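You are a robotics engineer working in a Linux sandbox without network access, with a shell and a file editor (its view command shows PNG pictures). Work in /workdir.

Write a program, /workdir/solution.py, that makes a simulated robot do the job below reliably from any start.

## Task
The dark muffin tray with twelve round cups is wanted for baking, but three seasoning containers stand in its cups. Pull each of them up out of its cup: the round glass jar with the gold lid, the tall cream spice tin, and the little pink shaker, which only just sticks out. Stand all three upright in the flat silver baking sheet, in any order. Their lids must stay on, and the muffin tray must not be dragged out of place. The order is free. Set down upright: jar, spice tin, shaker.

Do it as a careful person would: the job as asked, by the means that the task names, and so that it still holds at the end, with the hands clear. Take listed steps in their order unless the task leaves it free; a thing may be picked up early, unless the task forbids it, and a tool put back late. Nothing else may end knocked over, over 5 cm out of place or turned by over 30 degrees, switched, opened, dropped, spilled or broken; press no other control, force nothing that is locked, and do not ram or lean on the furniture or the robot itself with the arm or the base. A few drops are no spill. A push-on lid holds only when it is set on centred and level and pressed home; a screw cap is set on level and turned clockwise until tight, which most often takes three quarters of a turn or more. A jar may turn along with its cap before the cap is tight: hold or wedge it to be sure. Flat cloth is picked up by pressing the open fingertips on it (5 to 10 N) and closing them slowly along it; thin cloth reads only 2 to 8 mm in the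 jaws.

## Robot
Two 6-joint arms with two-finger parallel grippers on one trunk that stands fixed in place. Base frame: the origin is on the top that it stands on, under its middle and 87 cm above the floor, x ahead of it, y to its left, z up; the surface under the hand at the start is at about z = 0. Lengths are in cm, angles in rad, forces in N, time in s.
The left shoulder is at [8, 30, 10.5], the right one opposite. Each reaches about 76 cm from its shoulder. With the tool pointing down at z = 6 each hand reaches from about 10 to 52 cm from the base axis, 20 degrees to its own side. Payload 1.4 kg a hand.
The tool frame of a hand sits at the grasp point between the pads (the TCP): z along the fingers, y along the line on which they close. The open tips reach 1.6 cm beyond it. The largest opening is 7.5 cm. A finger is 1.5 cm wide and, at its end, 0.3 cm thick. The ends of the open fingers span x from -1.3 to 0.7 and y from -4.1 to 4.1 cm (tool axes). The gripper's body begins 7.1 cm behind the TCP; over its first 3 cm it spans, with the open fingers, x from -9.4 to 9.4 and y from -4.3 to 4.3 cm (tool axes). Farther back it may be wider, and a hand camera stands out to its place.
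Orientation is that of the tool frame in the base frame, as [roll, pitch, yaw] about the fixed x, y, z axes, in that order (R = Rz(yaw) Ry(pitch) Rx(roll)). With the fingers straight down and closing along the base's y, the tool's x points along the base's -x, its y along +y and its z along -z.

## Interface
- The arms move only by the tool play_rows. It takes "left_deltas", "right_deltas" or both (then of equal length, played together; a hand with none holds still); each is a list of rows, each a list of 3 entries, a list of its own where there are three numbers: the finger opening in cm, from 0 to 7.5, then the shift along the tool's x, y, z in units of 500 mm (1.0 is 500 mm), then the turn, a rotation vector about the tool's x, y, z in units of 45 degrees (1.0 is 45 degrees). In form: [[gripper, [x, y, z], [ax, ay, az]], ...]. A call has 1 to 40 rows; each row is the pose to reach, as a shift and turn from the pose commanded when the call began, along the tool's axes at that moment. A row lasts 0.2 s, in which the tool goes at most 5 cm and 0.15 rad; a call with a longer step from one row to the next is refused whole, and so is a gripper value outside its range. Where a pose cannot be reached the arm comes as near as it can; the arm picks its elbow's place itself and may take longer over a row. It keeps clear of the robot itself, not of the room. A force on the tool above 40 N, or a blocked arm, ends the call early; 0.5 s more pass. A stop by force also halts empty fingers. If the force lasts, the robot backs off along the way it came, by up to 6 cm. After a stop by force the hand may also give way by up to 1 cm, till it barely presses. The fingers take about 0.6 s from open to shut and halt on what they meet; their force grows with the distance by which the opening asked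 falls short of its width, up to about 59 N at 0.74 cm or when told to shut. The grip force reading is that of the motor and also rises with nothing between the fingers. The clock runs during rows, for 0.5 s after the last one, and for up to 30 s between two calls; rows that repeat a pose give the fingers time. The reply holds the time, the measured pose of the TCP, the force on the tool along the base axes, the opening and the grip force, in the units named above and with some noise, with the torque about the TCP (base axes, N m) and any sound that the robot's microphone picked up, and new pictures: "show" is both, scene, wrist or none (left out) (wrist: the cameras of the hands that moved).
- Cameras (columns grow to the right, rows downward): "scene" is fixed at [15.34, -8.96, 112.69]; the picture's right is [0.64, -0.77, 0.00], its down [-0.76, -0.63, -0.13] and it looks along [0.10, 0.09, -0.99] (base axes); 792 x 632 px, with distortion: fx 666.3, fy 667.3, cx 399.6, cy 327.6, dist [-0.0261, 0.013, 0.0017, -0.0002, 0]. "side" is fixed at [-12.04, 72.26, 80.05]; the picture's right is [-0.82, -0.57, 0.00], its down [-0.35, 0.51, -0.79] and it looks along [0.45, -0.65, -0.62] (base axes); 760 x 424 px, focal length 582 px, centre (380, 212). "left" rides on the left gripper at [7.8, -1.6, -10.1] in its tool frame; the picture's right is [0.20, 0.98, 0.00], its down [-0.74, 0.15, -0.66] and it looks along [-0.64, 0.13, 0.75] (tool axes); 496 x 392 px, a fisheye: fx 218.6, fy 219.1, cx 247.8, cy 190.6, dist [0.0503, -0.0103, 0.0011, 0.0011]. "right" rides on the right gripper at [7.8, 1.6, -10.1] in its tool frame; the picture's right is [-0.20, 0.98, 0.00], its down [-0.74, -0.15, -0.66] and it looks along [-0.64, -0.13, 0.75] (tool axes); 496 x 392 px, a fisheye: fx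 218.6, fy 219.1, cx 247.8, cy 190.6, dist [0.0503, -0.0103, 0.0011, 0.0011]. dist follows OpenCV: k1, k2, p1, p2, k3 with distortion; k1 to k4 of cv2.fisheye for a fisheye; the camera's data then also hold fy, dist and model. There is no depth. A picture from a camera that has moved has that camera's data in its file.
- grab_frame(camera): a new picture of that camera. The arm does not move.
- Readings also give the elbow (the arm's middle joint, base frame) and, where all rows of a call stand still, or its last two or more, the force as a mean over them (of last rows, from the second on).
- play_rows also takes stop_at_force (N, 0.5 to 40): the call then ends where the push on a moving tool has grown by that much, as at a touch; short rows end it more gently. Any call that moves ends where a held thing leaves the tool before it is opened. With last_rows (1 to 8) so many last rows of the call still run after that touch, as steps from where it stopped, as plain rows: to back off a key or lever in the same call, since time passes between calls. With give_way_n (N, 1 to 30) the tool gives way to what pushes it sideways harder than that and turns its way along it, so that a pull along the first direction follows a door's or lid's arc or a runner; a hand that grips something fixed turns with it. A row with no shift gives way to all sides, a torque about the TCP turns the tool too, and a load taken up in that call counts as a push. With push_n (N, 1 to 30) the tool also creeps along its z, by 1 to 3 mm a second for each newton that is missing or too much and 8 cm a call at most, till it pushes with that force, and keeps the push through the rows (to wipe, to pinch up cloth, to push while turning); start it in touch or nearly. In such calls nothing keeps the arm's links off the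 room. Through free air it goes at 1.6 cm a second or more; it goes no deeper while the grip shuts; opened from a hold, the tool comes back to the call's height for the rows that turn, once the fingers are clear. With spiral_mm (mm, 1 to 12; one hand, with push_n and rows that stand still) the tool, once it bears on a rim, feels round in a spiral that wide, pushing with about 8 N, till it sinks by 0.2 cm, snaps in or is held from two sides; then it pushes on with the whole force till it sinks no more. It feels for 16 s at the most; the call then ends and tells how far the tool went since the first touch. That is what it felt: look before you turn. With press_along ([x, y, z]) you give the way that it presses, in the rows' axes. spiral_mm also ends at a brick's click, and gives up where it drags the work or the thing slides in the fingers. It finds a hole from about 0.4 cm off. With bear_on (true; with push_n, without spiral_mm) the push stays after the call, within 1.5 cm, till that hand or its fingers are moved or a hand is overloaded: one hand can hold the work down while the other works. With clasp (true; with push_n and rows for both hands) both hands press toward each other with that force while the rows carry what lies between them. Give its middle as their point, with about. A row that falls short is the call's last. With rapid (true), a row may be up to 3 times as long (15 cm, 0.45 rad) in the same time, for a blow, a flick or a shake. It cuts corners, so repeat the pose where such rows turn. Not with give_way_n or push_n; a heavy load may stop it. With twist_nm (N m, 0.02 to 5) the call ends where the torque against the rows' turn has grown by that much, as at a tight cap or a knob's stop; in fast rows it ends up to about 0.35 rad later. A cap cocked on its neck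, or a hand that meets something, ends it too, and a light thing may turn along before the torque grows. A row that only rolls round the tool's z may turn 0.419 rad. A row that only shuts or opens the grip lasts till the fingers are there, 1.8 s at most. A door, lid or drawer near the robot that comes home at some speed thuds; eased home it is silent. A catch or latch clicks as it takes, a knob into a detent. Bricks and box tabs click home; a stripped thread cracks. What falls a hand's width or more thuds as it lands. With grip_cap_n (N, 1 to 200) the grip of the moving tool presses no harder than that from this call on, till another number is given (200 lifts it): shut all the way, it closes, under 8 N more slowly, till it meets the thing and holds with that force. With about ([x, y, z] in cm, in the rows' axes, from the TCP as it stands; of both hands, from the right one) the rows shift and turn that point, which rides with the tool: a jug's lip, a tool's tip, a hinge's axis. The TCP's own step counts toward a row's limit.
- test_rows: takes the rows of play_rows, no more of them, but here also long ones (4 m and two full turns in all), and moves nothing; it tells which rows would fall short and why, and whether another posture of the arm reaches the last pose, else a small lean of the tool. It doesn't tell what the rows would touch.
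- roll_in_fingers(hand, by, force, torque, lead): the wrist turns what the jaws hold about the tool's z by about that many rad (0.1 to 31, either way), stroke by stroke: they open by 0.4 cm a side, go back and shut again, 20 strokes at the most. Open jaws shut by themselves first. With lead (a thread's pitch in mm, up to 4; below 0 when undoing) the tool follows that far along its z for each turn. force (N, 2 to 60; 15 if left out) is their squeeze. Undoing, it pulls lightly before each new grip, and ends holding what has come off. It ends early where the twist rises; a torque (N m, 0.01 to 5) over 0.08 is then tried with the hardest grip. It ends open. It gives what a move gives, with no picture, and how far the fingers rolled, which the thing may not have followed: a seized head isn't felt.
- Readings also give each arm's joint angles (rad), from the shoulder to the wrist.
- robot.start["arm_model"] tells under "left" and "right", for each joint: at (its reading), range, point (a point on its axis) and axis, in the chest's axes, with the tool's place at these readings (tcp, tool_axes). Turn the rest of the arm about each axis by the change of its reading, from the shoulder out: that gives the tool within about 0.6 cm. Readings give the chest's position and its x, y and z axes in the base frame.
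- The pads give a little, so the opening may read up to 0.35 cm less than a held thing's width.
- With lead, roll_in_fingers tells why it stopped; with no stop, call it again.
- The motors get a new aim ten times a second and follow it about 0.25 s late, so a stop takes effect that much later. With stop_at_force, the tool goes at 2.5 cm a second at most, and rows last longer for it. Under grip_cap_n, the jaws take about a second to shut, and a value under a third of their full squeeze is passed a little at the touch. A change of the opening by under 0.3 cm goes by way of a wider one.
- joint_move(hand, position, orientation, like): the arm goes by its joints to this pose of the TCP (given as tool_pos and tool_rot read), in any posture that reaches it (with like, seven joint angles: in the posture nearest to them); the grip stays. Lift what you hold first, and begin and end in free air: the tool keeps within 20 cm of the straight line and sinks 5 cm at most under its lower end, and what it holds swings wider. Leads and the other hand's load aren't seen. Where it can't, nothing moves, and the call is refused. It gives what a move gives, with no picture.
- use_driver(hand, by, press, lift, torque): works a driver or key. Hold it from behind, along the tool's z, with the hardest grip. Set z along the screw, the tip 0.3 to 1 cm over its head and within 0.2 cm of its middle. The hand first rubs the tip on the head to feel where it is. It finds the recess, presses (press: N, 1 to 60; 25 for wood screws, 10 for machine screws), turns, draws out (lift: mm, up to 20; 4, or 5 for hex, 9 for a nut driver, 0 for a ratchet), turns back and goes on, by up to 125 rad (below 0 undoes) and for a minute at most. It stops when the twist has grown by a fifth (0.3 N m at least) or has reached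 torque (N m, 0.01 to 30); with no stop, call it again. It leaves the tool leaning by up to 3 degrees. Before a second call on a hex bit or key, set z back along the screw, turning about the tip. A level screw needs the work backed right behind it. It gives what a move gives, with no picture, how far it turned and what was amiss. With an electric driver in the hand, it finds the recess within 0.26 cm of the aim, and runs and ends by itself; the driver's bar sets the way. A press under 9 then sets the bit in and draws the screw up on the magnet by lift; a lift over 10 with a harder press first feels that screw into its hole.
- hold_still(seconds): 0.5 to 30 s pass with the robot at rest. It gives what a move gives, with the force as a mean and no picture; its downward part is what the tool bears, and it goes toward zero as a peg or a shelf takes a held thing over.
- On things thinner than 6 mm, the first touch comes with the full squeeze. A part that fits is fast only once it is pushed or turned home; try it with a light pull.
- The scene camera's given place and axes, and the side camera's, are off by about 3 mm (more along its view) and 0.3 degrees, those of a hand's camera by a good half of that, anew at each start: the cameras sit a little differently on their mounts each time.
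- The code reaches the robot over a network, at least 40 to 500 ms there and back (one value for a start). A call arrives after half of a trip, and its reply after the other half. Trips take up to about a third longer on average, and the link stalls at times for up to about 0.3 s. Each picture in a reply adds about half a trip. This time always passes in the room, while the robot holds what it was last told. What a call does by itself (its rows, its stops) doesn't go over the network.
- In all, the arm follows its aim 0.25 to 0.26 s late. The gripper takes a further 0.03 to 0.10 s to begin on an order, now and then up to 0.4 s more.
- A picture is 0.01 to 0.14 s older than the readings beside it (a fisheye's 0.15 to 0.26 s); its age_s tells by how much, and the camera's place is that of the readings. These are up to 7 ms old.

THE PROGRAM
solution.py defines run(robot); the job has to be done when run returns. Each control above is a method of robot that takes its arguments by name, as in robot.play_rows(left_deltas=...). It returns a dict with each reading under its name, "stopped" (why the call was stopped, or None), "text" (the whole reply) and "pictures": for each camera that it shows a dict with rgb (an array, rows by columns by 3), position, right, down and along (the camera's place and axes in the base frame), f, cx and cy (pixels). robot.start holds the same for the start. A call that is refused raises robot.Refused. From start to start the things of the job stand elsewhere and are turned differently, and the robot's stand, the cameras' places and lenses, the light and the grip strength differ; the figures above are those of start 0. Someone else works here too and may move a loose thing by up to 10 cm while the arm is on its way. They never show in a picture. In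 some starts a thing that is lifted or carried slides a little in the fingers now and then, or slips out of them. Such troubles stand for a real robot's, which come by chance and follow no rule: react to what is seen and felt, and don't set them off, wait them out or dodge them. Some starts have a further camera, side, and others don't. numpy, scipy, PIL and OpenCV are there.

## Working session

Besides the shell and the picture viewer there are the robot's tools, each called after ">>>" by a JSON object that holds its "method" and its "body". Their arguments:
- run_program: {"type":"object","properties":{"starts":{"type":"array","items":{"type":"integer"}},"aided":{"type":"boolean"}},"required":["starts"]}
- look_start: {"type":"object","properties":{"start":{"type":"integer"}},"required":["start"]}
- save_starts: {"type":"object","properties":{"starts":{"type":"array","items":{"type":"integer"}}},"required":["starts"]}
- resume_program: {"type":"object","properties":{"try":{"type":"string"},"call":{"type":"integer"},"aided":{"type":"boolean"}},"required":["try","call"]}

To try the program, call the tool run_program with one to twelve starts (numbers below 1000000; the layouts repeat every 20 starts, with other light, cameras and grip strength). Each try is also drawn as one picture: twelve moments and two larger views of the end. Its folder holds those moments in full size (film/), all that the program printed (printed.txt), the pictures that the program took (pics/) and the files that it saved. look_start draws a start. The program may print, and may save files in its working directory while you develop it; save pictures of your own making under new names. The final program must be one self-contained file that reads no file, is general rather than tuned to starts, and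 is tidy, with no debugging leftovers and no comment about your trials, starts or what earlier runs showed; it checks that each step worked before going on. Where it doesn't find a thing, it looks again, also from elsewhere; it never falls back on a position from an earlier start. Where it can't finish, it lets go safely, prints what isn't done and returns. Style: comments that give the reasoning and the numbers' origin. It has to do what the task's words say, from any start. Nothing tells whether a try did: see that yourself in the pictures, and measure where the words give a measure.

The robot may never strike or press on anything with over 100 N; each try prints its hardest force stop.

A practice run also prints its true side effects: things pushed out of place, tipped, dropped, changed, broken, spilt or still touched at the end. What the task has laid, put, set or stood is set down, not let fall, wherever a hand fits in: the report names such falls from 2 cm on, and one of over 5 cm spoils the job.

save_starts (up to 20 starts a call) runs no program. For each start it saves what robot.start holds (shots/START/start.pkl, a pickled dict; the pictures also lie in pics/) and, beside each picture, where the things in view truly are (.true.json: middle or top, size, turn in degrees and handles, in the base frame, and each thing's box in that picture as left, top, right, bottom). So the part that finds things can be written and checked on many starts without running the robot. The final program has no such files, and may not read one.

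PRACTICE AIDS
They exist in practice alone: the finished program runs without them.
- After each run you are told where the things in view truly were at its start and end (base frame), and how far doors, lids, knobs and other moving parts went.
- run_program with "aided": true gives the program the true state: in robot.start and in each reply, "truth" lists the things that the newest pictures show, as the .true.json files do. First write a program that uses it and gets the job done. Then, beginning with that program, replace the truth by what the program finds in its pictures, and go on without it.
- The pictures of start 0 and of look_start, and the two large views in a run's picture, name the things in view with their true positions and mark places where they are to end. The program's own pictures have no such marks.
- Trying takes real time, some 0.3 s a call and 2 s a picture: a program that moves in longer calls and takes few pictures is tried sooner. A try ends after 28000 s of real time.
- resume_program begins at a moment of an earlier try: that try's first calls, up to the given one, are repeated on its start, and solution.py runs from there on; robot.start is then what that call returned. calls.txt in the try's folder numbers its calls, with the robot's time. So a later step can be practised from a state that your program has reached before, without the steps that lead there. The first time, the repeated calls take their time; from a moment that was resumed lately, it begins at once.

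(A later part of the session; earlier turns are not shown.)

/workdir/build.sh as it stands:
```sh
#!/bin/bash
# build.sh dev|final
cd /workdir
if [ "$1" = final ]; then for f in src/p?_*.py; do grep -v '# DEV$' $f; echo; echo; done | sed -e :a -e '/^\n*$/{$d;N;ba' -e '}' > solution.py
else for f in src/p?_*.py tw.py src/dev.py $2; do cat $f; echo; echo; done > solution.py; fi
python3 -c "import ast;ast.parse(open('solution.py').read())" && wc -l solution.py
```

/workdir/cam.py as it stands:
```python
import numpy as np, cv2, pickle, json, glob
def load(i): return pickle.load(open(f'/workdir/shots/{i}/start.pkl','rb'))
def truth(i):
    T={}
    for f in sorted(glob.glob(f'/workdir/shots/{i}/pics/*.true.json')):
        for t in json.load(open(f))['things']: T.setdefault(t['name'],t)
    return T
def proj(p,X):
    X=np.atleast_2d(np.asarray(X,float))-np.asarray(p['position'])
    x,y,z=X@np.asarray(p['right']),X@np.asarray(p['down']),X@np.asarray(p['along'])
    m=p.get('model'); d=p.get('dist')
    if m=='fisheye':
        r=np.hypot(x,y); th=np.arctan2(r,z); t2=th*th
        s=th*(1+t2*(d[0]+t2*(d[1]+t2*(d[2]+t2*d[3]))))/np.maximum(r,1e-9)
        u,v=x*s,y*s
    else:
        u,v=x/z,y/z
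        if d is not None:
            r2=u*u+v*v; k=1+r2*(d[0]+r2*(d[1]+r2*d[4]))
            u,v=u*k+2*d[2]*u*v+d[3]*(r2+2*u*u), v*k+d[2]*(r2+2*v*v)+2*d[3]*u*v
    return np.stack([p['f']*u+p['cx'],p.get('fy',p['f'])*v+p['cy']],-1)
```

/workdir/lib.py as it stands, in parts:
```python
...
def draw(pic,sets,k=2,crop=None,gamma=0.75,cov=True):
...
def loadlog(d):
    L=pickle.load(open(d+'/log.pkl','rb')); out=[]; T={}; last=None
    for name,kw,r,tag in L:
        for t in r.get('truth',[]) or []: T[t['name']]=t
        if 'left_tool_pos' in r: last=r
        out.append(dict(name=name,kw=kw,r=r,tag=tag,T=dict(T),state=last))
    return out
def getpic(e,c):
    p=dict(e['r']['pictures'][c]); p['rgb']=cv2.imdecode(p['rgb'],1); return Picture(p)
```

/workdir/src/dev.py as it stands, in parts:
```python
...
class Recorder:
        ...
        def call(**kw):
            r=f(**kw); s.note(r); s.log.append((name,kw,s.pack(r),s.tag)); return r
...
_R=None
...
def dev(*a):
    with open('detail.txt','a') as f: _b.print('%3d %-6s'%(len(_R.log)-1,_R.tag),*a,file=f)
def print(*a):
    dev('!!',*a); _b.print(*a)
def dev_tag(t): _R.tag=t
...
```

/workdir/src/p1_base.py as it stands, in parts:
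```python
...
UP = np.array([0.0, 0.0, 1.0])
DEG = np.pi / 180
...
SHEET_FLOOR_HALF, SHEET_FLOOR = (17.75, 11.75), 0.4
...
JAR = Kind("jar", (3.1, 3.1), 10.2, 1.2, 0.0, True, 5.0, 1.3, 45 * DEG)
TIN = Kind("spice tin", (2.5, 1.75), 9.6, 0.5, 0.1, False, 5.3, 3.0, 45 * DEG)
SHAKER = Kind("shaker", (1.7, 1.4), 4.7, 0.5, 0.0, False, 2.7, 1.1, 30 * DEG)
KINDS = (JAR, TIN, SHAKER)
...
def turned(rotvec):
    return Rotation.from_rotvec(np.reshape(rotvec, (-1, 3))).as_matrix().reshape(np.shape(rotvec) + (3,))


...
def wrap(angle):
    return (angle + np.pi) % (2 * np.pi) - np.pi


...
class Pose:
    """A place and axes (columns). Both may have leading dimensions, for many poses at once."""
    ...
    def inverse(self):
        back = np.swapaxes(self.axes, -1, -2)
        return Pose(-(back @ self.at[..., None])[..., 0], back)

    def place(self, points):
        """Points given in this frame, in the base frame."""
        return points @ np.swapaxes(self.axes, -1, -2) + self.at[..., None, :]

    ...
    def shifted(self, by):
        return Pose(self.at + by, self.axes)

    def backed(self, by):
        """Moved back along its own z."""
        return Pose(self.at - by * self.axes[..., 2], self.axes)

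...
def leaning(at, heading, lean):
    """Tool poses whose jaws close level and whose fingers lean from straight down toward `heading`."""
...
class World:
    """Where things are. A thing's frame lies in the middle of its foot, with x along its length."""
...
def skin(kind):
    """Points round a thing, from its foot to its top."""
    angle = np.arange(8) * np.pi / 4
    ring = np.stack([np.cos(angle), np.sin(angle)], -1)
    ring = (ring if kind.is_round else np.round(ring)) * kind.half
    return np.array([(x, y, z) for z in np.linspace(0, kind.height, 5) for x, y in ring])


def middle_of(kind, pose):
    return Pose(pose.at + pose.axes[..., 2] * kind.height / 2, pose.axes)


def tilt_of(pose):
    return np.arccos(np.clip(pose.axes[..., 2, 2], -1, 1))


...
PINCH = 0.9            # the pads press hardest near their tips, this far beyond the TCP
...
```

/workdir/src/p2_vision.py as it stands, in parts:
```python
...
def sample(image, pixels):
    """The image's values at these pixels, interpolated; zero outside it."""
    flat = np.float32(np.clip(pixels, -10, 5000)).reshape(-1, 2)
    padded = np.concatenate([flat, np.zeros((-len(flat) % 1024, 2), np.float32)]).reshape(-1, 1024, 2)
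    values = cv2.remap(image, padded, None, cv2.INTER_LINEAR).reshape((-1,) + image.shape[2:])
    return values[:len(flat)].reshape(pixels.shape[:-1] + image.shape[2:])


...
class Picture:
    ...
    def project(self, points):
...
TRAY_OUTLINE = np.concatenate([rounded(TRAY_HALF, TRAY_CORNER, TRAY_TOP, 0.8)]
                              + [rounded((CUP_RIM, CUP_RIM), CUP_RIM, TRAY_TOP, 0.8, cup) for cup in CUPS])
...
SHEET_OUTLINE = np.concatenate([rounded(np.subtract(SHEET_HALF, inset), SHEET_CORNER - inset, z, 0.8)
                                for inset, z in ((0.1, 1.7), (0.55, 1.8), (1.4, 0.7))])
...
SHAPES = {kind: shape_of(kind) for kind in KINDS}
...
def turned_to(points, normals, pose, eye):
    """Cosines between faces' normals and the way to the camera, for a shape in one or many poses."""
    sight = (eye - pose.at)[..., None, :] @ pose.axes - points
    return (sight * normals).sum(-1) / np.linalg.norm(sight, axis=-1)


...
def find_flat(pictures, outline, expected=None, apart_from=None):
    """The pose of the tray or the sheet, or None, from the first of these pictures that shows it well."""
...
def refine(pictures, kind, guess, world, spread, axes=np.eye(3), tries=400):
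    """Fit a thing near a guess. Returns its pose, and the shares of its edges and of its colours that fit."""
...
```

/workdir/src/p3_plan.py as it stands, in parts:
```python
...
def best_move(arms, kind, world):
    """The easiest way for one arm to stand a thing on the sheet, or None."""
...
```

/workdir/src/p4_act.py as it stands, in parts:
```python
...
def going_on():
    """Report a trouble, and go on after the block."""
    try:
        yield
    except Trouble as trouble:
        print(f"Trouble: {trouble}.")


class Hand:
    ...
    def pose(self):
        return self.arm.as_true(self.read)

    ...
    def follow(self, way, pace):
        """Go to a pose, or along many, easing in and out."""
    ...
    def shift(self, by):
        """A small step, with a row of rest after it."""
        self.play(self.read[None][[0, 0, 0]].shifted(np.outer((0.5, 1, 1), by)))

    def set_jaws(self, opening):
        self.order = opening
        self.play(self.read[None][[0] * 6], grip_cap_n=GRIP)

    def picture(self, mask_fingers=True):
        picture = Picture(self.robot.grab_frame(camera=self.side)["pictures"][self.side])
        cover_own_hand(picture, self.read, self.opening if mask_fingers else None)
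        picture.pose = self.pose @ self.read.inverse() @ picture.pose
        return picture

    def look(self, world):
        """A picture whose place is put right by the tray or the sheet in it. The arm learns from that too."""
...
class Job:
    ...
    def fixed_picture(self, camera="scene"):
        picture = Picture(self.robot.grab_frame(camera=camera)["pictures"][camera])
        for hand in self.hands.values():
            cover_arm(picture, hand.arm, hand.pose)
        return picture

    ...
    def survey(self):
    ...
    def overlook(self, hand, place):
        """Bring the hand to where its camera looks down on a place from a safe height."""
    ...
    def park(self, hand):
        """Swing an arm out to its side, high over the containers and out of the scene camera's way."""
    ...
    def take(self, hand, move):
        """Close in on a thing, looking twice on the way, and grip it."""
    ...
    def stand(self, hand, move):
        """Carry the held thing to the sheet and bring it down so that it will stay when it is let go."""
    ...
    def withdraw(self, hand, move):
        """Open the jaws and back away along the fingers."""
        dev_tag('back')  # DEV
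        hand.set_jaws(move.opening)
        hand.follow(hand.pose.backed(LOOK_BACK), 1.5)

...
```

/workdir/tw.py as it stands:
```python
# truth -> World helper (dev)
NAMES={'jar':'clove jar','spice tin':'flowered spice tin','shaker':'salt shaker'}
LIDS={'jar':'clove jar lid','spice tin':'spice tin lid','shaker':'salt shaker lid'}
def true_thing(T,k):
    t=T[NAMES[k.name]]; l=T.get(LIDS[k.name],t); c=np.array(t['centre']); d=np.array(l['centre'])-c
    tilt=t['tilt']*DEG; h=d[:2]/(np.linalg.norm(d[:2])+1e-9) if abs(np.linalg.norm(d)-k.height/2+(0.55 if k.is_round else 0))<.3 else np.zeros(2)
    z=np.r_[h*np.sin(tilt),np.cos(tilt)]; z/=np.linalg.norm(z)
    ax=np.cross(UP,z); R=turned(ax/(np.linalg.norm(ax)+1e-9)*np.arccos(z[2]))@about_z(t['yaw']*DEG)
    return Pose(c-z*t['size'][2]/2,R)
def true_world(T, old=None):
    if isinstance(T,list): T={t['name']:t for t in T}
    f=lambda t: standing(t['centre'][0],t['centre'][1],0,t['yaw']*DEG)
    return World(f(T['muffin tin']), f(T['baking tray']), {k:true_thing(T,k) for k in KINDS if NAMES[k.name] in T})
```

>>> {"method": "run_program", "body": {"starts": [2,4,19,22,39,44], "aided": true}}

```text
start 2: the program ran to its end; ended at 198 s after 100 calls; force stops 0; side effects: flower tin tipped; picture: runs/010_start2/film.png
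truly, at the start (base frame, cm): clove jar middle [44.0, 11.0, 7.9], turned 0.0 degrees; baking sheet top [30.9, -26.0, 0.4], turned -100.0 degrees; flowered spice tin middle [27.5, 19.0, 7.5], turned 0.0 degrees; salt shaker middle [35.8, 3.0, 2.5], turned 0.0 degrees; baking tray middle [30.9, -26.0, 0.9], turned -100.0 degrees; spice tin lid middle [27.5, 19.0, 12.4], turned 0.0 degrees; clove jar lid middle [43.8, 11.0, 12.4], turned 0.0 degrees; muffin tin middle [35.8, 15.0, 1.6], turned 90.0 degrees; salt shaker lid middle [35.8, 3.0, 4.9], turned 0.0 degrees
truly, at the end (base frame, cm): clove jar middle [44.0, 11.0, 7.9], turned 0.0 degrees; baking sheet top [30.9, -26.0, 0.4], turned -100.0 degrees; flowered spice tin middle [29.9, -14.7, 3.0], turned -73.0 degrees; salt shaker middle [35.8, 3.0, 2.5], turned 0.0 degrees; spice tin lid middle [28.5, -10.0, 3.0], turned -73.0 degrees; baking tray middle [30.9, -26.0, 0.9], turned -100.0 degrees; salt shaker lid middle [35.8, 3.0, 4.9], turned 0.0 degrees; clove jar lid middle [43.8, 10.9, 12.4], turned 0.0 degrees; muffin tin middle [35.8, 15.0, 1.6], turned 90.0 degrees
Giving up: the left hand was stopped: stopped in row 7 (left hand): the held thing left the tool; the commanded pose is now the measured one.
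Not done: the jar does not stand on the baking sheet.
Not done: the shaker does not stand on the baking sheet.

start 4: the program ran to its end; ended at 466 s after 202 calls; force stops 0; side effects: none; picture: runs/010_start4/film.png
truly, at the start (base frame, cm): clove jar middle [25.7, -11.0, 7.9], turned 180.0 degrees; baking sheet top [35.9, 23.4, 0.4], turned -5.0 degrees; flowered spice tin middle [42.2, -19.0, 7.5], turned -180.0 degrees; salt shaker middle [33.9, -3.0, 2.5], turned 180.0 degrees; spice tin lid middle [42.2, -19.0, 12.4], turned -180.0 degrees; baking tray middle [35.9, 23.4, 0.9], turned -5.0 degrees; muffin tin middle [33.9, -15.0, 1.6], turned -90.0 degrees; clove jar lid middle [25.9, -11.0, 12.4], turned 180.0 degrees; salt shaker lid middle [33.9, -3.0, 4.9], turned 180.0 degrees
truly, at the end (base frame, cm): clove jar middle [25.7, -11.0, 7.9], turned 180.0 degrees; baking sheet top [35.9, 23.4, 0.4], turned -5.0 degrees; flowered spice tin middle [28.0, 18.7, 5.0], turned -118.0 degrees; salt shaker middle [33.9, -3.0, 2.5], turned 180.0 degrees
Not done: the jar does not stand on the baking sheet.
Not done: the shaker does not stand on the baking sheet.

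start 19: the program ran to its end; ended at 392 s after 224 calls; force stops 0; side effects: none; picture: runs/010_start19/film.png
truly, at the start (base frame, cm): clove jar middle [21.8, -19.1, 7.9], turned 180.0 degrees; baking sheet top [40.5, 15.3, 0.4], turned 164.0 degrees; flowered spice tin middle [38.3, -27.1, 7.5], turned -180.0 degrees; salt shaker middle [30.0, -11.1, 2.5], turned 180.0 degrees; spice tin lid middle [38.3, -27.1, 12.4], turned -180.0 degrees; muffin tin middle [30.0, -23.1, 1.6], turned -90.0 degrees; clove jar lid middle [22.0, -19.1, 12.4], turned 180.0 degrees; baking tray middle [40.5, 15.3, 0.9], turned 164.0 degrees; salt shaker lid middle [30.0, -11.1, 4.9], turned 180.0 degrees
truly, at the end (base frame, cm): clove jar middle [21.8, -19.1, 7.9], turned 180.0 degrees; baking sheet top [40.5, 15.3, 0.4], turned 164.0 degrees; flowered spice tin middle [39.9, 10.3, 5.0], turned -133.0 degrees; salt shaker middle [30.0, -11.1, 2.5], turned 180.0 degrees; clove jar lid middle [22.0, -19.1, 12.4], turned 180.0 degrees; muffin tin middle [30.0, -23.1, 1.6], turned -90.0 degrees
Not done: the jar does not stand on the baking sheet.
Not done: the shaker does not stand on the baking sheet.

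start 22: the program ran to its end; ended at 422 s after 242 calls; force stops 0; side effects: none; picture: runs/010_start22/film.png
truly, at the start (base frame, cm): clove jar middle [44.0, 11.0, 7.9], turned 0.0 degrees; baking sheet top [30.9, -26.0, 0.4], turned -100.0 degrees; flowered spice tin middle [27.5, 19.0, 7.5], turned 0.0 degrees; salt shaker middle [35.8, 3.0, 2.5], turned 0.0 degrees; baking tray middle [30.9, -26.0, 0.9], turned -100.0 degrees; spice tin lid middle [27.5, 19.0, 12.4], turned 0.0 degrees; clove jar lid middle [43.8, 11.0, 12.4], turned 0.0 degrees; muffin tin middle [35.8, 15.0, 1.6], turned 90.0 degrees; salt shaker lid middle [35.8, 3.0, 4.9], turned 0.0 degrees
truly, at the end (base frame, cm): clove jar middle [44.0, 11.0, 7.9], turned 0.0 degrees; baking sheet top [30.9, -26.0, 0.4], turned -100.0 degrees; flowered spice tin middle [28.3, -14.7, 5.0], turned -67.0 degrees; salt shaker middle [35.8, 3.0, 2.5], turned 0.0 degrees; baking tray middle [30.9, -26.0, 0.9], turned -100.0 degrees
Not done: the jar does not stand on the baking sheet.
Not done: the shaker does not stand on the baking sheet.

start 39: the program ran to its end; ended at 14 s after 3 calls; force stops 0; side effects: none; picture: runs/010_start39/film.png
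truly, at the start (base frame, cm): clove jar middle [21.8, -19.1, 7.9], turned 180.0 degrees; baking sheet top [40.5, 15.3, 0.4], turned 164.0 degrees; flowered spice tin middle [38.3, -27.1, 7.5], turned -180.0 degrees; salt shaker middle [30.0, -11.1, 2.5], turned 180.0 degrees; spice tin lid middle [38.3, -27.1, 12.4], turned -180.0 degrees; muffin tin middle [30.0, -23.1, 1.6], turned -90.0 degrees; clove jar lid middle [22.0, -19.1, 12.4], turned 180.0 degrees; baking tray middle [40.5, 15.3, 0.9], turned 164.0 degrees; salt shaker lid middle [30.0, -11.1, 4.9], turned 180.0 degrees
truly, at the end (base frame, cm): clove jar middle [21.8, -19.1, 7.9], turned 180.0 degrees; baking sheet top [40.5, 15.3, 0.4], turned 164.0 degrees; flowered spice tin middle [38.3, -27.1, 7.5], turned -180.0 degrees; salt shaker middle [30.0, -11.1, 2.5], turned 180.0 degrees; clove jar lid middle [22.0, -19.1, 12.4], turned 180.0 degrees; spice tin lid middle [38.3, -27.1, 12.4], turned -180.0 degrees; muffin tin middle [30.0, -23.1, 1.6], turned -90.0 degrees
Traceback (most recent call last):
  File "solution.py", line 1438, in run
    job.work()
    ~~~~~~~~^^
  File "solution.py", line 1505, in work
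    m=best_move(arms,kind,self.world); hand=self.hands[m.arm.side]
  File "solution.py", line 1052, in best_move
    pose, others, moves = world.things[kind], world.without(kind), []
                          ~~~~~~~~~~~~^^^^^^
KeyError: Kind(name='spice tin', half=(2.5, 1.75), height=9.6, lid=0.5, brim=0.1, is_round=False, hold=3.0, play=3.0, lean=0.7853981633974483)

Not done: the jar does not stand on the baking sheet.
Not done: the spice tin does not stand on the baking sheet.
Not done: the shaker does not stand on the baking sheet.

start 44: the program ran to its end; ended at 391 s after 200 calls; force stops 0; side effects: none; picture: runs/010_start44/film.png
truly, at the start (base frame, cm): clove jar middle [25.7, -11.0, 7.9], turned 180.0 degrees; baking sheet top [35.9, 23.4, 0.4], turned -5.0 degrees; flowered spice tin middle [42.2, -19.0, 7.5], turned -180.0 degrees; salt shaker middle [33.9, -3.0, 2.5], turned 180.0 degrees; spice tin lid middle [42.2, -19.0, 12.4], turned -180.0 degrees; baking tray middle [35.9, 23.4, 0.9], turned -5.0 degrees; muffin tin middle [33.9, -15.0, 1.6], turned -90.0 degrees; clove jar lid middle [25.9, -11.0, 12.4], turned 180.0 degrees; salt shaker lid middle [33.9, -3.0, 4.9], turned 180.0 degrees
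truly, at the end (base frame, cm): clove jar middle [25.7, -11.0, 7.9], turned 180.0 degrees; baking sheet top [35.9, 23.4, 0.4], turned -5.0 degrees; flowered spice tin middle [25.4, 19.2, 5.0], turned -114.0 degrees; salt shaker middle [33.9, -3.0, 2.5], turned 180.0 degrees
Not done: the jar does not stand on the baking sheet.
Not done: the shaker does not stand on the baking sheet.
```

```bash
cd /workdir && for s in 2 4 19 22 44; do echo start $s; grep -E 'XX (lean|first|broken)|!!' runs/010_start$s/detail.txt | cut -c1-130; grep -c 'carry slid' runs/010_start$s/detail.txt; grep -E 'XX.*slid' runs/010_start$s/detail.txt | grep -v ' down ' | awk '{if (($9>0.45 && $7=="lift") || ($7=="carry" && $9-p>0.4) || $7=="righted") print; p=$9}' | cut -c12-130; done; tail -8 runs/010_start2/detail.txt | cut -c1-200
```

```text
start 2
 13 grip   XX lean 35.20667528730101 3.5
 24 down   XX first [-1.1 -0.   4.7] (np.float64(4.8020828814171885), 2, 2)
100 X      !! Giving up: the left hand was stopped: stopped in row 7 (left hand): the held thing left the tool; the commanded pose
100 X      !! Not done: the jar does not stand on the baking sheet.
100 X      !! Not done: the shaker does not stand on the baking sheet.
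8
XX 0 hold 3.0 lift slid 0.7 out 0.0 lid 4.80 tilt 2/2 op 3.4 g 59.0
XX 0 hold 3.0 carry slid 2.2 out -0.0 lid 4.86 tilt 14/14 op 3.4 g 58.6
XX 0 hold 3.0 righted slid 1.9 out -0.4 lid 4.90 tilt 1/1 op 3.4 g 58.6
start 4
 13 grip   XX lean 29.98899787195017 3.5
 24 down   XX first [-0.7 -0.1  4. ] (np.float64(4.800000000000001), 1, 1)
202 back   !! Not done: the jar does not stand on the baking sheet.
202 back   !! Not done: the shaker does not stand on the baking sheet.
24
XX 8 hold 3.0 lift slid 1.7 out -0.2 lid 4.83 tilt 13/13 op 3.41 g 51.9
XX 8 hold 3.0 righted slid 1.6 out -0.2 lid 4.85 tilt 8/8 op 3.41 g 51.8
XX 19 hold 3.6 carry slid 0.6 out 0.0 lid 4.82 tilt 6/6 op 3.41 g 52.1
XX 19 hold 3.6 righted slid 0.5 out 0.3 lid 4.80 tilt 2/2 op 3.41 g 52.4
start 19
 13 grip   XX lean 30.080622801236622 3.5
 25 down   XX first [-0.2  0.1  4.2] (np.float64(4.901020301937139), 0, 0)
224 back   !! Not done: the jar does not stand on the baking sheet.
224 back   !! Not done: the shaker does not stand on the baking sheet.
24
XX 0 hold 3.0 lift slid 1.0 out -0.2 lid 4.83 tilt 8/8 op 3.4 g 56.9
XX 0 hold 3.0 righted slid 0.8 out -0.2 lid 4.80 tilt 0/0 op 3.4 g 56.6
XX 2 hold 3.0 lift slid 1.3 out -0.1 lid 4.87 tilt 10/10 op 3.41 g 56.4
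XX 2 hold 3.0 righted slid 1.0 out -0.3 lid 4.90 tilt 1/1 op 3.41 g 57.0
XX 14 hold 3.0 lift slid 0.9 out -0.2 lid 4.82 tilt 5/5 op 3.4 g 56.7
XX 14 hold 3.0 righted slid 1.0 out -0.3 lid 4.80 tilt 1/1 op 3.4 g 57.3
XX 17 hold 3.6 lift slid 0.5 out -0.0 lid 4.90 tilt 1/1 op 3.4 g 57.0
XX 18 hold 3.0 lift slid 1.4 out -0.2 lid 4.77 tilt 14/14 op 3.41 g 57.0
XX 18 hold 3.0 righted slid 1.2 out -0.4 lid 4.91 tilt 3/3 op 3.41 g 57.1
XX 22 hold 3.0 lift slid 1.4 out -0.1 lid 4.83 tilt 6/6 op 3.41 g 55.7
XX 22 hold 3.0 righted slid 1.2 out -0.2 lid 4.80 tilt 1/1 op 3.41 g 56.6
start 22
 13 grip   XX lean 35.26413782454218 3.5
 24 down   XX first [-0.6  0.   3.9] (np.float64(4.901020301937139), 0, 0)
242 back   !! Not done: the jar does not stand on the baking sheet.
242 back   !! Not done: the shaker does not stand on the baking sheet.
24
start 44
 13 grip   XX lean 24.517897500484548 3.5
 24 down   XX first [-0.4 -0.   4.4] (np.float64(4.804164859785726), 2, 2)
200 back   !! Not done: the jar does not stand on the baking sheet.
200 back   !! Not done: the shaker does not stand on the baking sheet.
24
XX 1 hold 3.6 lift slid 1.6 out -0.2 lid 4.88 tilt 19/19 op 3.41 g 51.7
XX 1 hold 3.6 righted slid 1.5 out -0.2 lid 4.78 tilt 15/15 op 3.41 g 51.7
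XX 3 hold 3.6 lift slid 1.7 out -0.2 lid 4.79 tilt 20/20 op 3.41 g 52.2
XX 3 hold 3.6 righted slid 1.6 out -0.0 lid 4.82 tilt 17/17 op 3.41 g 51.7
XX 8 hold 3.0 carry slid 0.5 out 0.1 lid 4.81 tilt 3/3 op 3.41 g 50.7
XX 11 hold 3.6 lift slid 2.4 out -0.2 lid 4.88 tilt 26/26 op 3.41 g 52.0
XX 11 hold 3.6 righted slid 2.4 out -0.2 lid 4.88 tilt 23/23 op 3.41 g 52.1
XX 13 hold 3.6 lift slid 2.2 out -0.2 lid 4.86 tilt 25/25 op 3.41 g 52.0
XX 13 hold 3.6 righted slid 2.1 out -0.2 lid 4.86 tilt 22/22 op 3.41 g 52.2
XX 22 hold 3.0 lift slid 0.6 out 0.1 lid 4.90 tilt 2/2 op 3.41 g 51.2
 97 X      l t190 [ 29.1 -15.8   5.2] err [ 0.15 -0.44  0.45] 1.2 F [0.3, -1.5, 7.4] op 5.5 g 0.0  
 98 X      l t193 [ 29.1 -15.8   5.1] err [ 0.03 -0.08 -0.07] 0.6 F [-1.9, 3.4, 1.7] op 3.45 g 58.9  
 99 X      l t195 [ 28.9 -15.4   8.3] err [-0.15  0.39 -0.77] 1.6 F [-0.6, 1.3, -2.5] op 3.45 g 58.0  
 99 X      XX 8 hold 3.0 lift slid 0.1 out 0.0 lid 4.80 tilt 2/2 op 3.45 g 58.0
100 X      l t198 [ 29.  -15.6   9.5] err [-0.07  0.23  0.37] 0.5 F [1.5, -2.3, 1.1] op 0.0 g 45.4 stopped in row 7 (left hand): the held thing left the tool; the commanded pose is now the measured on
100 X      !! Giving up: the left hand was stopped: stopped in row 7 (left hand): the held thing left the tool; the commanded pose is now the measured one.
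100 X      !! Not done: the jar does not stand on the baking sheet.
100 X      !! Not done: the shaker does not stand on the baking sheet.
```

```bash
cd /workdir && cat > t_39.py <<'EOF'
from lib import *
L=loadlog('runs/010_start39'); e=L[3]; p=getpic(e,'scene'); tw=true_world(e['T'])
tray=find_flat([p],TRAY_OUTLINE); sheet=find_flat([p],SHEET_OUTLINE,None,tray); w=World(tray,sheet); off=tray.at-tw.tray.at
for k in KINDS:
    g=tw.things[k].shifted(off); r=refine([p],k,g,w,(0.3, 0.3, 0.05, 0.02, 0.02, 0.12)); print(k.name,r[1:],np.round(r[0].at-g.at,1))
    d=g.place(SHAPES[k].dabs); print(np.round(sample(p.tint,p.project(d))[SHAPES[k].on_lid | (turned_to(SHAPES[k].dabs,SHAPES[k].dab_normals,g,p.pose.at)>.2)],2).tolist() if k is TIN else '')
u,v=p.project(tray.at); im=draw(p,[],3,cov=False,gamma=1); cv2.imwrite('v/a.png',im[int(v*3)-450:int(v*3)+450,int(u*3)-450:int(u*3)+450])
EOF
python3 t_39.py
```

```text
jar (np.float64(0.7422680412371134), np.float64(0.616072724304152)) [ 0.1  0.  -0. ]

spice tin (np.float64(0.6476190476190476), np.float64(0.24296461670214287)) [ 0.  0. -0.]
[[-0.03999999910593033, -0.0, 0.11999999731779099], [-0.03999999910593033, 0.0, 0.11999999731779099], [-0.03999999910593033, -0.0, 0.11999999731779099], [-0.029999999329447746, 0.0, 0.10999999940395355], [-0.029999999329447746, 0.009999999776482582, 0.10999999940395355], [-0.03999999910593033, 0.0, 0.10999999940395355], [-0.029999999329447746, 0.0, 0.10999999940395355], [-0.029999999329447746, 0.009999999776482582, 0.10999999940395355], [-0.029999999329447746, 0.009999999776482582, 0.10999999940395355], [-0.20999999344348907, 0.009999999776482582, 0.18000000715255737], [-0.10999999940395355, 0.0, 0.14000000059604645], [-0.11999999731779099, 0.0, 0.15000000596046448], [-0.1899999976158142, 0.009999999776482582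, 0.18000000715255737], [-0.10000000149011612, 0.0, 0.12999999523162842], [-0.10999999940395355, -0.0, 0.14000000059604645], [-0.18000000715255737, 0.009999999776482582, 0.17000000178813934], [-0.09000000357627869, 0.0, 0.12999999523162842], [-0.09000000357627869, -0.0, 0.12999999523162842]]
shaker (np.float64(0.7111111111111111), np.float64(0.9731603079022318)) [-0.   0.2  0. ]
```

View /workdir/v/a.png

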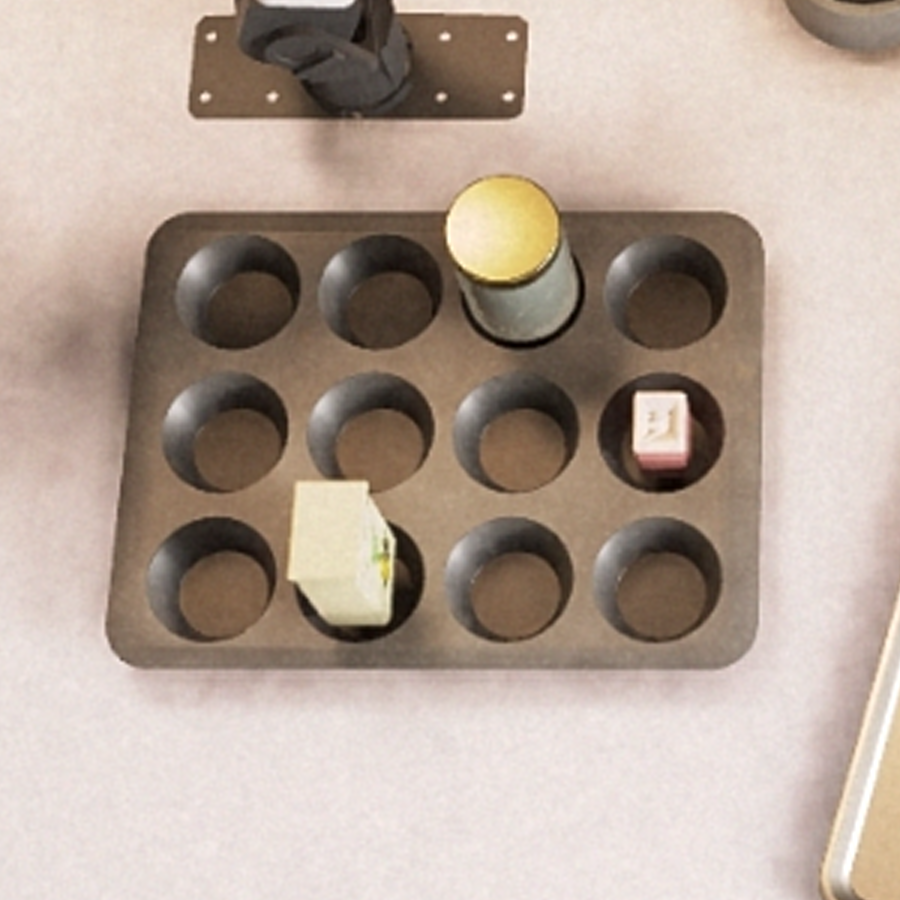

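```bash
cd /workdir
sed -i 's/return (yellow > 0.12) \& (red < 0.3/return (yellow > 0.07) \& (red < 0.3/' src/p2_vision.py
cat > src/x4.py <<'EOF'
def work(self):
    for hand in self.hands.values(): self.park(hand)
    self.survey(); arms=[h.arm for h in self.hands.values()]
    object.__setattr__(TIN,'hold',3.2)
    for kind,variants,n in XS:
      with going_on():
        self.survey()
        m=best_move(arms,kind,self.world); hand=self.hands[m.arm.side]
        if not hand.has_looked: self.overlook(hand,self.world.tray.at); hand.look(self.world); m=best_move([hand.arm],kind,self.world)
        def tp(): return true_thing(_R.truth,kind)
        def lid(): 
            b,l=_R.truth[NAMES[kind.name]],_R.truth[LIDS[kind.name]]
            return np.linalg.norm(np.array(b['centre'])-l['centre']),b['tilt'],l['tilt']
        self.take(hand,m); lid0=lid()[0]
        dev('XX lean',kind.name,np.arccos(-hand.pose.axes[2,2])/DEG,m.width)
        self.stand(hand,m); dev('XX first',np.round(m.grip.at,1),lid()); dev_tag('X')
        op=min(m.width+2,7.5)
        hand.set_jaws(op); hand.follow(hand.pose.backed(2.),1.); pic=hand.picture()
        p,sup,_=refine([pic],kind,self.world.things[kind],self.world,(0.5,0.5,0.5,0.01,0.01,0.06)); off=p.at-tp().at; dev('XX off',np.round(off,1),sup)
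        heading=np.arctan2(hand.pose.axes[1,2],hand.pose.axes[0,2]); lean=np.clip(np.arccos(-hand.pose.axes[2,2])+5*DEG,0,40*DEG); home=tp().at.copy()
        for i in range(n):
            hold,dd=variants[i%len(variants)]; t=tp().shifted(off)
            if tilt_of(t)>10*DEG or abs(lid()[0]-lid0)>0.25: dev('XX broken',lid()); break
            hd=heading if kind.is_round else t.yaw+np.pi/2*np.round(wrap(heading-t.yaw)/(np.pi/2)); out=np.r_[np.cos(hd),np.sin(hd),0]
            hand.follow(leaning(t.at+UP*hold+out*dd,hd,lean).backed(0 if kind.is_round else PINCH),1.5); hand.set_jaws(0)
            start=hand.pose; rel0=start.inverse()@middle_of(kind,tp().shifted(off)); last=[0]
            dev('GRIP',kind.name,hand.side,*np.round(off,3))
            def note(s):
                t=tp(); rel=hand.pose.inverse()@middle_of(kind,t.shifted(off)); d=hand.pose.axes@(rel.at-rel0.at)
                if -d[2]-last[0]>0.4 or s=='righted':
                    hand.robot.grab_frame(camera=hand.side); hand.robot.grab_frame(camera='scene')
                    dev('XX',kind.name[:3],i,'hold',hold,dd,s,'slid %.1f out %.1f swing %d'%(-d[2],d@out,np.arcsin(t.axes[:,2]@out)/DEG),'lid %.2f tilt %d/%d'%lid(),'op',hand.opening)
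                last[0]=-d[2]
            hand.follow(start.shifted(UP*4),1.0); note('lift')
            w=Pose(start.at+UP*4+np.outer([1,0,1,0],UP*1.5)+np.outer([1,2,1,0],-out*1.5),np.array([start.axes]*4))
            hand.follow(w,1.5); note('carry')
            if not hand.holds: break
            t=tp().shifted(off)
            if tilt_of(t)>8*DEG:
                ax=np.cross(t.axes[:,2],UP); R=turned(ax/np.linalg.norm(ax)*tilt_of(t)); c=hand.pose.at
                with going_on(): hand.follow(Pose(c+UP*1,R@hand.pose.axes),1.5)
                t=tp().shifted(off); note('righted')
            hand.follow(hand.pose.shifted((home+off-t.at)*(1,1,0)+UP*(SHEET_FLOOR+0.3-tp().place(skin(kind))[:,2].min())),1.0)
            for _ in range(6):
                if tp().place(skin(kind))[:,2].min()<SHEET_FLOOR+0.12: break
                hand.shift(-UP*0.25)
            hand.set_jaws(op)
        dev('XX end',kind.name,i,lid())
      with going_on():
        self.withdraw(hand,m); self.park(hand); self.fixed_picture(); self.fixed_picture('side')
Job.work=work
XS=[(TIN,[(3.2,0),(3.2,-0.4),(3.2,-0.8)],24),(JAR,[(5.0,0),(5.0,-0.4),(5.0,0.4)],18),(SHAKER,[(2.7,0),(2.1,0),(2.1,-0.4)],18)]
EOF
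./build.sh dev src/x4.py
```

```text
1553 solution.py
```

>>> {"method": "run_program", "body": {"starts": [2,4,19,24,44,39,64], "aided": true}}

```text
start 2: the program ran to its end; ended at 820 s after 421 calls; force stops 1, the hardest at 50 N; side effects: none; picture: runs/011_start2/film.png
truly, at the start (base frame, cm): clove jar middle [44.0, 11.0, 7.9], turned 0.0 degrees; baking sheet top [30.9, -26.0, 0.4], turned -100.0 degrees; flowered spice tin middle [27.5, 19.0, 7.5], turned 0.0 degrees; salt shaker middle [35.8, 3.0, 2.5], turned 0.0 degrees; baking tray middle [30.9, -26.0, 0.9], turned -100.0 degrees; spice tin lid middle [27.5, 19.0, 12.4], turned 0.0 degrees; clove jar lid middle [43.8, 11.0, 12.4], turned 0.0 degrees; muffin tin middle [35.8, 15.0, 1.6], turned 90.0 degrees; salt shaker lid middle [35.8, 3.0, 4.9], turned 0.0 degrees
truly, at the end (base frame, cm): clove jar middle [34.1, -25.5, 5.3], turned -23.0 degrees; baking sheet top [30.9, -26.0, 0.4], turned -100.0 degrees; flowered spice tin middle [28.6, -14.9, 5.0], turned -64.0 degrees; salt shaker middle [25.0, -31.8, 2.5], turned -50.0 degrees; salt shaker lid middle [24.9, -31.8, 4.9], turned -50.0 degrees; clove jar lid middle [34.1, -25.5, 9.8], turned -23.0 degrees; baking tray middle [30.9, -26.0, 0.9], turned -100.0 degrees
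Trouble: the right hand was stopped: stopped in row 2 (right hand): the force on the tool passed its limit at 50 N (the readings are from after the stop); the commanded pose is now the measured one.

start 4: the program ran to its end; ended at 804 s after 347 calls; force stops 0; side effects: flower tin tipped; picture: runs/011_start4/film.png
truly, at the start (base frame, cm): clove jar middle [25.7, -11.0, 7.9], turned 180.0 degrees; baking sheet top [35.9, 23.4, 0.4], turned -5.0 degrees; flowered spice tin middle [42.2, -19.0, 7.5], turned -180.0 degrees; salt shaker middle [33.9, -3.0, 2.5], turned 180.0 degrees; spice tin lid middle [42.2, -19.0, 12.4], turned -180.0 degrees; baking tray middle [35.9, 23.4, 0.9], turned -5.0 degrees; muffin tin middle [33.9, -15.0, 1.6], turned -90.0 degrees; clove jar lid middle [25.9, -11.0, 12.4], turned 180.0 degrees; salt shaker lid middle [33.9, -3.0, 4.9], turned 180.0 degrees
truly, at the end (base frame, cm): clove jar middle [23.0, 17.7, 5.3], turned -136.0 degrees; baking sheet top [35.9, 23.4, 0.4], turned -5.0 degrees; flowered spice tin middle [39.8, -18.9, 5.8], turned -145.0 degrees; salt shaker middle [35.9, 18.6, 2.5], turned 142.0 degrees
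Trouble: there is no way to stand the spice tin on the sheet.
Not done: the jar does not stand on the baking sheet.
Not done: the spice tin does not stand on the baking sheet.

start 19: the program ran to its end; ended at 967 s after 564 calls; force stops 0; side effects: none; picture: runs/011_start19/film.png
truly, at the start (base frame, cm): clove jar middle [21.8, -19.1, 7.9], turned 180.0 degrees; baking sheet top [40.5, 15.3, 0.4], turned 164.0 degrees; flowered spice tin middle [38.3, -27.1, 7.5], turned -180.0 degrees; salt shaker middle [30.0, -11.1, 2.5], turned 180.0 degrees; spice tin lid middle [38.3, -27.1, 12.4], turned -180.0 degrees; muffin tin middle [30.0, -23.1, 1.6], turned -90.0 degrees; clove jar lid middle [22.0, -19.1, 12.4], turned 180.0 degrees; baking tray middle [40.5, 15.3, 0.9], turned 164.0 degrees; salt shaker lid middle [30.0, -11.1, 4.9], turned 180.0 degrees
truly, at the end (base frame, cm): clove jar middle [29.7, 13.4, 5.3], turned -120.0 degrees; baking sheet top [40.5, 15.3, 0.4], turned 164.0 degrees; flowered spice tin middle [39.8, 10.9, 5.0], turned -131.0 degrees; salt shaker middle [37.8, 21.1, 2.5], turned 132.0 degrees; muffin tin middle [30.0, -23.1, 1.6], turned -90.0 degrees

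start 24: the program ran to its end; ended at 1152 s after 524 calls; force stops 0; side effects: none; picture: runs/011_start24/film.png
truly, at the start (base frame, cm): clove jar middle [25.7, -11.0, 7.9], turned 180.0 degrees; baking sheet top [35.9, 23.4, 0.4], turned -5.0 degrees; flowered spice tin middle [42.2, -19.0, 7.5], turned -180.0 degrees; salt shaker middle [33.9, -3.0, 2.5], turned 180.0 degrees; spice tin lid middle [42.2, -19.0, 12.4], turned -180.0 degrees; baking tray middle [35.9, 23.4, 0.9], turned -5.0 degrees; muffin tin middle [33.9, -15.0, 1.6], turned -90.0 degrees; clove jar lid middle [25.9, -11.0, 12.4], turned 180.0 degrees; salt shaker lid middle [33.9, -3.0, 4.9], turned 180.0 degrees
truly, at the end (base frame, cm): clove jar middle [37.9, 19.7, 5.3], turned -125.0 degrees; baking sheet top [35.9, 23.4, 0.4], turned -5.0 degrees; flowered spice tin middle [24.9, 19.5, 5.0], turned -110.0 degrees; salt shaker middle [29.7, 29.1, 2.5], turned 136.0 degrees; salt shaker lid middle [29.7, 29.1, 5.0], turned 135.0 degrees; spice tin lid middle [24.9, 19.5, 9.8], turned -110.0 degrees

start 44: the program ran to its end; ended at 1034 s after 552 calls; force stops 0; side effects: none; picture: runs/011_start44/film.png
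truly, at the start (base frame, cm): clove jar middle [25.7, -11.0, 7.9], turned 180.0 degrees; baking sheet top [35.9, 23.4, 0.4], turned -5.0 degrees; flowered spice tin middle [42.2, -19.0, 7.5], turned -180.0 degrees; salt shaker middle [33.9, -3.0, 2.5], turned 180.0 degrees; spice tin lid middle [42.2, -19.0, 12.4], turned -180.0 degrees; baking tray middle [35.9, 23.4, 0.9], turned -5.0 degrees; muffin tin middle [33.9, -15.0, 1.6], turned -90.0 degrees; clove jar lid middle [25.9, -11.0, 12.4], turned 180.0 degrees; salt shaker lid middle [33.9, -3.0, 4.9], turned 180.0 degrees
truly, at the end (base frame, cm): clove jar middle [39.3, 22.9, 5.3], turned -129.0 degrees; baking sheet top [35.9, 23.4, 0.4], turned -5.0 degrees; flowered spice tin middle [25.5, 19.0, 5.0], turned -110.0 degrees; salt shaker middle [29.9, 28.8, 2.5], turned 151.0 degrees; salt shaker lid middle [29.9, 28.9, 5.0], turned 151.0 degrees; spice tin lid middle [25.5, 19.0, 9.8], turned -110.0 degrees

start 39: the program ran to its end; ended at 973 s after 541 calls; force stops 0; side effects: none; picture: runs/011_start39/film.png
truly, at the start (base frame, cm): clove jar middle [21.8, -19.1, 7.9], turned 180.0 degrees; baking sheet top [40.5, 15.3, 0.4], turned 164.0 degrees; flowered spice tin middle [38.3, -27.1, 7.5], turned -180.0 degrees; salt shaker middle [30.0, -11.1, 2.5], turned 180.0 degrees; spice tin lid middle [38.3, -27.1, 12.4], turned -180.0 degrees; muffin tin middle [30.0, -23.1, 1.6], turned -90.0 degrees; clove jar lid middle [22.0, -19.1, 12.4], turned 180.0 degrees; baking tray middle [40.5, 15.3, 0.9], turned 164.0 degrees; salt shaker lid middle [30.0, -11.1, 4.9], turned 180.0 degrees
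truly, at the end (base frame, cm): clove jar middle [30.7, 13.4, 5.3], turned -125.0 degrees; baking sheet top [40.5, 15.3, 0.4], turned 164.0 degrees; flowered spice tin middle [40.2, 10.5, 5.0], turned -136.0 degrees; salt shaker middle [37.9, 21.6, 2.5], turned -151.0 degrees; muffin tin middle [30.0, -23.1, 1.6], turned -90.0 degrees

start 64: the program ran to its end; ended at 778 s after 427 calls; force stops 1, the hardest at 44 N; side effects: none; picture: runs/011_start64/film.png
truly, at the start (base frame, cm): clove jar middle [25.7, -11.0, 7.9], turned 180.0 degrees; baking sheet top [35.9, 23.4, 0.4], turned -5.0 degrees; flowered spice tin middle [42.2, -19.0, 7.5], turned -180.0 degrees; salt shaker middle [33.9, -3.0, 2.5], turned 180.0 degrees; spice tin lid middle [42.2, -19.0, 12.4], turned -180.0 degrees; baking tray middle [35.9, 23.4, 0.9], turned -5.0 degrees; muffin tin middle [33.9, -15.0, 1.6], turned -90.0 degrees; clove jar lid middle [25.9, -11.0, 12.4], turned 180.0 degrees; salt shaker lid middle [33.9, -3.0, 4.9], turned 180.0 degrees
truly, at the end (base frame, cm): clove jar middle [37.1, 18.5, 5.3], turned -164.0 degrees; baking sheet top [35.9, 23.4, 0.4], turned -5.0 degrees; flowered spice tin middle [23.0, 17.4, 5.0], turned -111.0 degrees; salt shaker middle [30.2, 26.7, 2.5], turned 141.0 degrees; salt shaker lid middle [30.1, 26.7, 4.9], turned 141.0 degrees; spice tin lid middle [23.0, 17.4, 9.9], turned -110.0 degrees
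Trouble: the left hand was stopped: stopped in row 3 (left hand): the force on the tool passed its limit at 44 N (the readings are from after the stop); the commanded pose is now the measured one.
```

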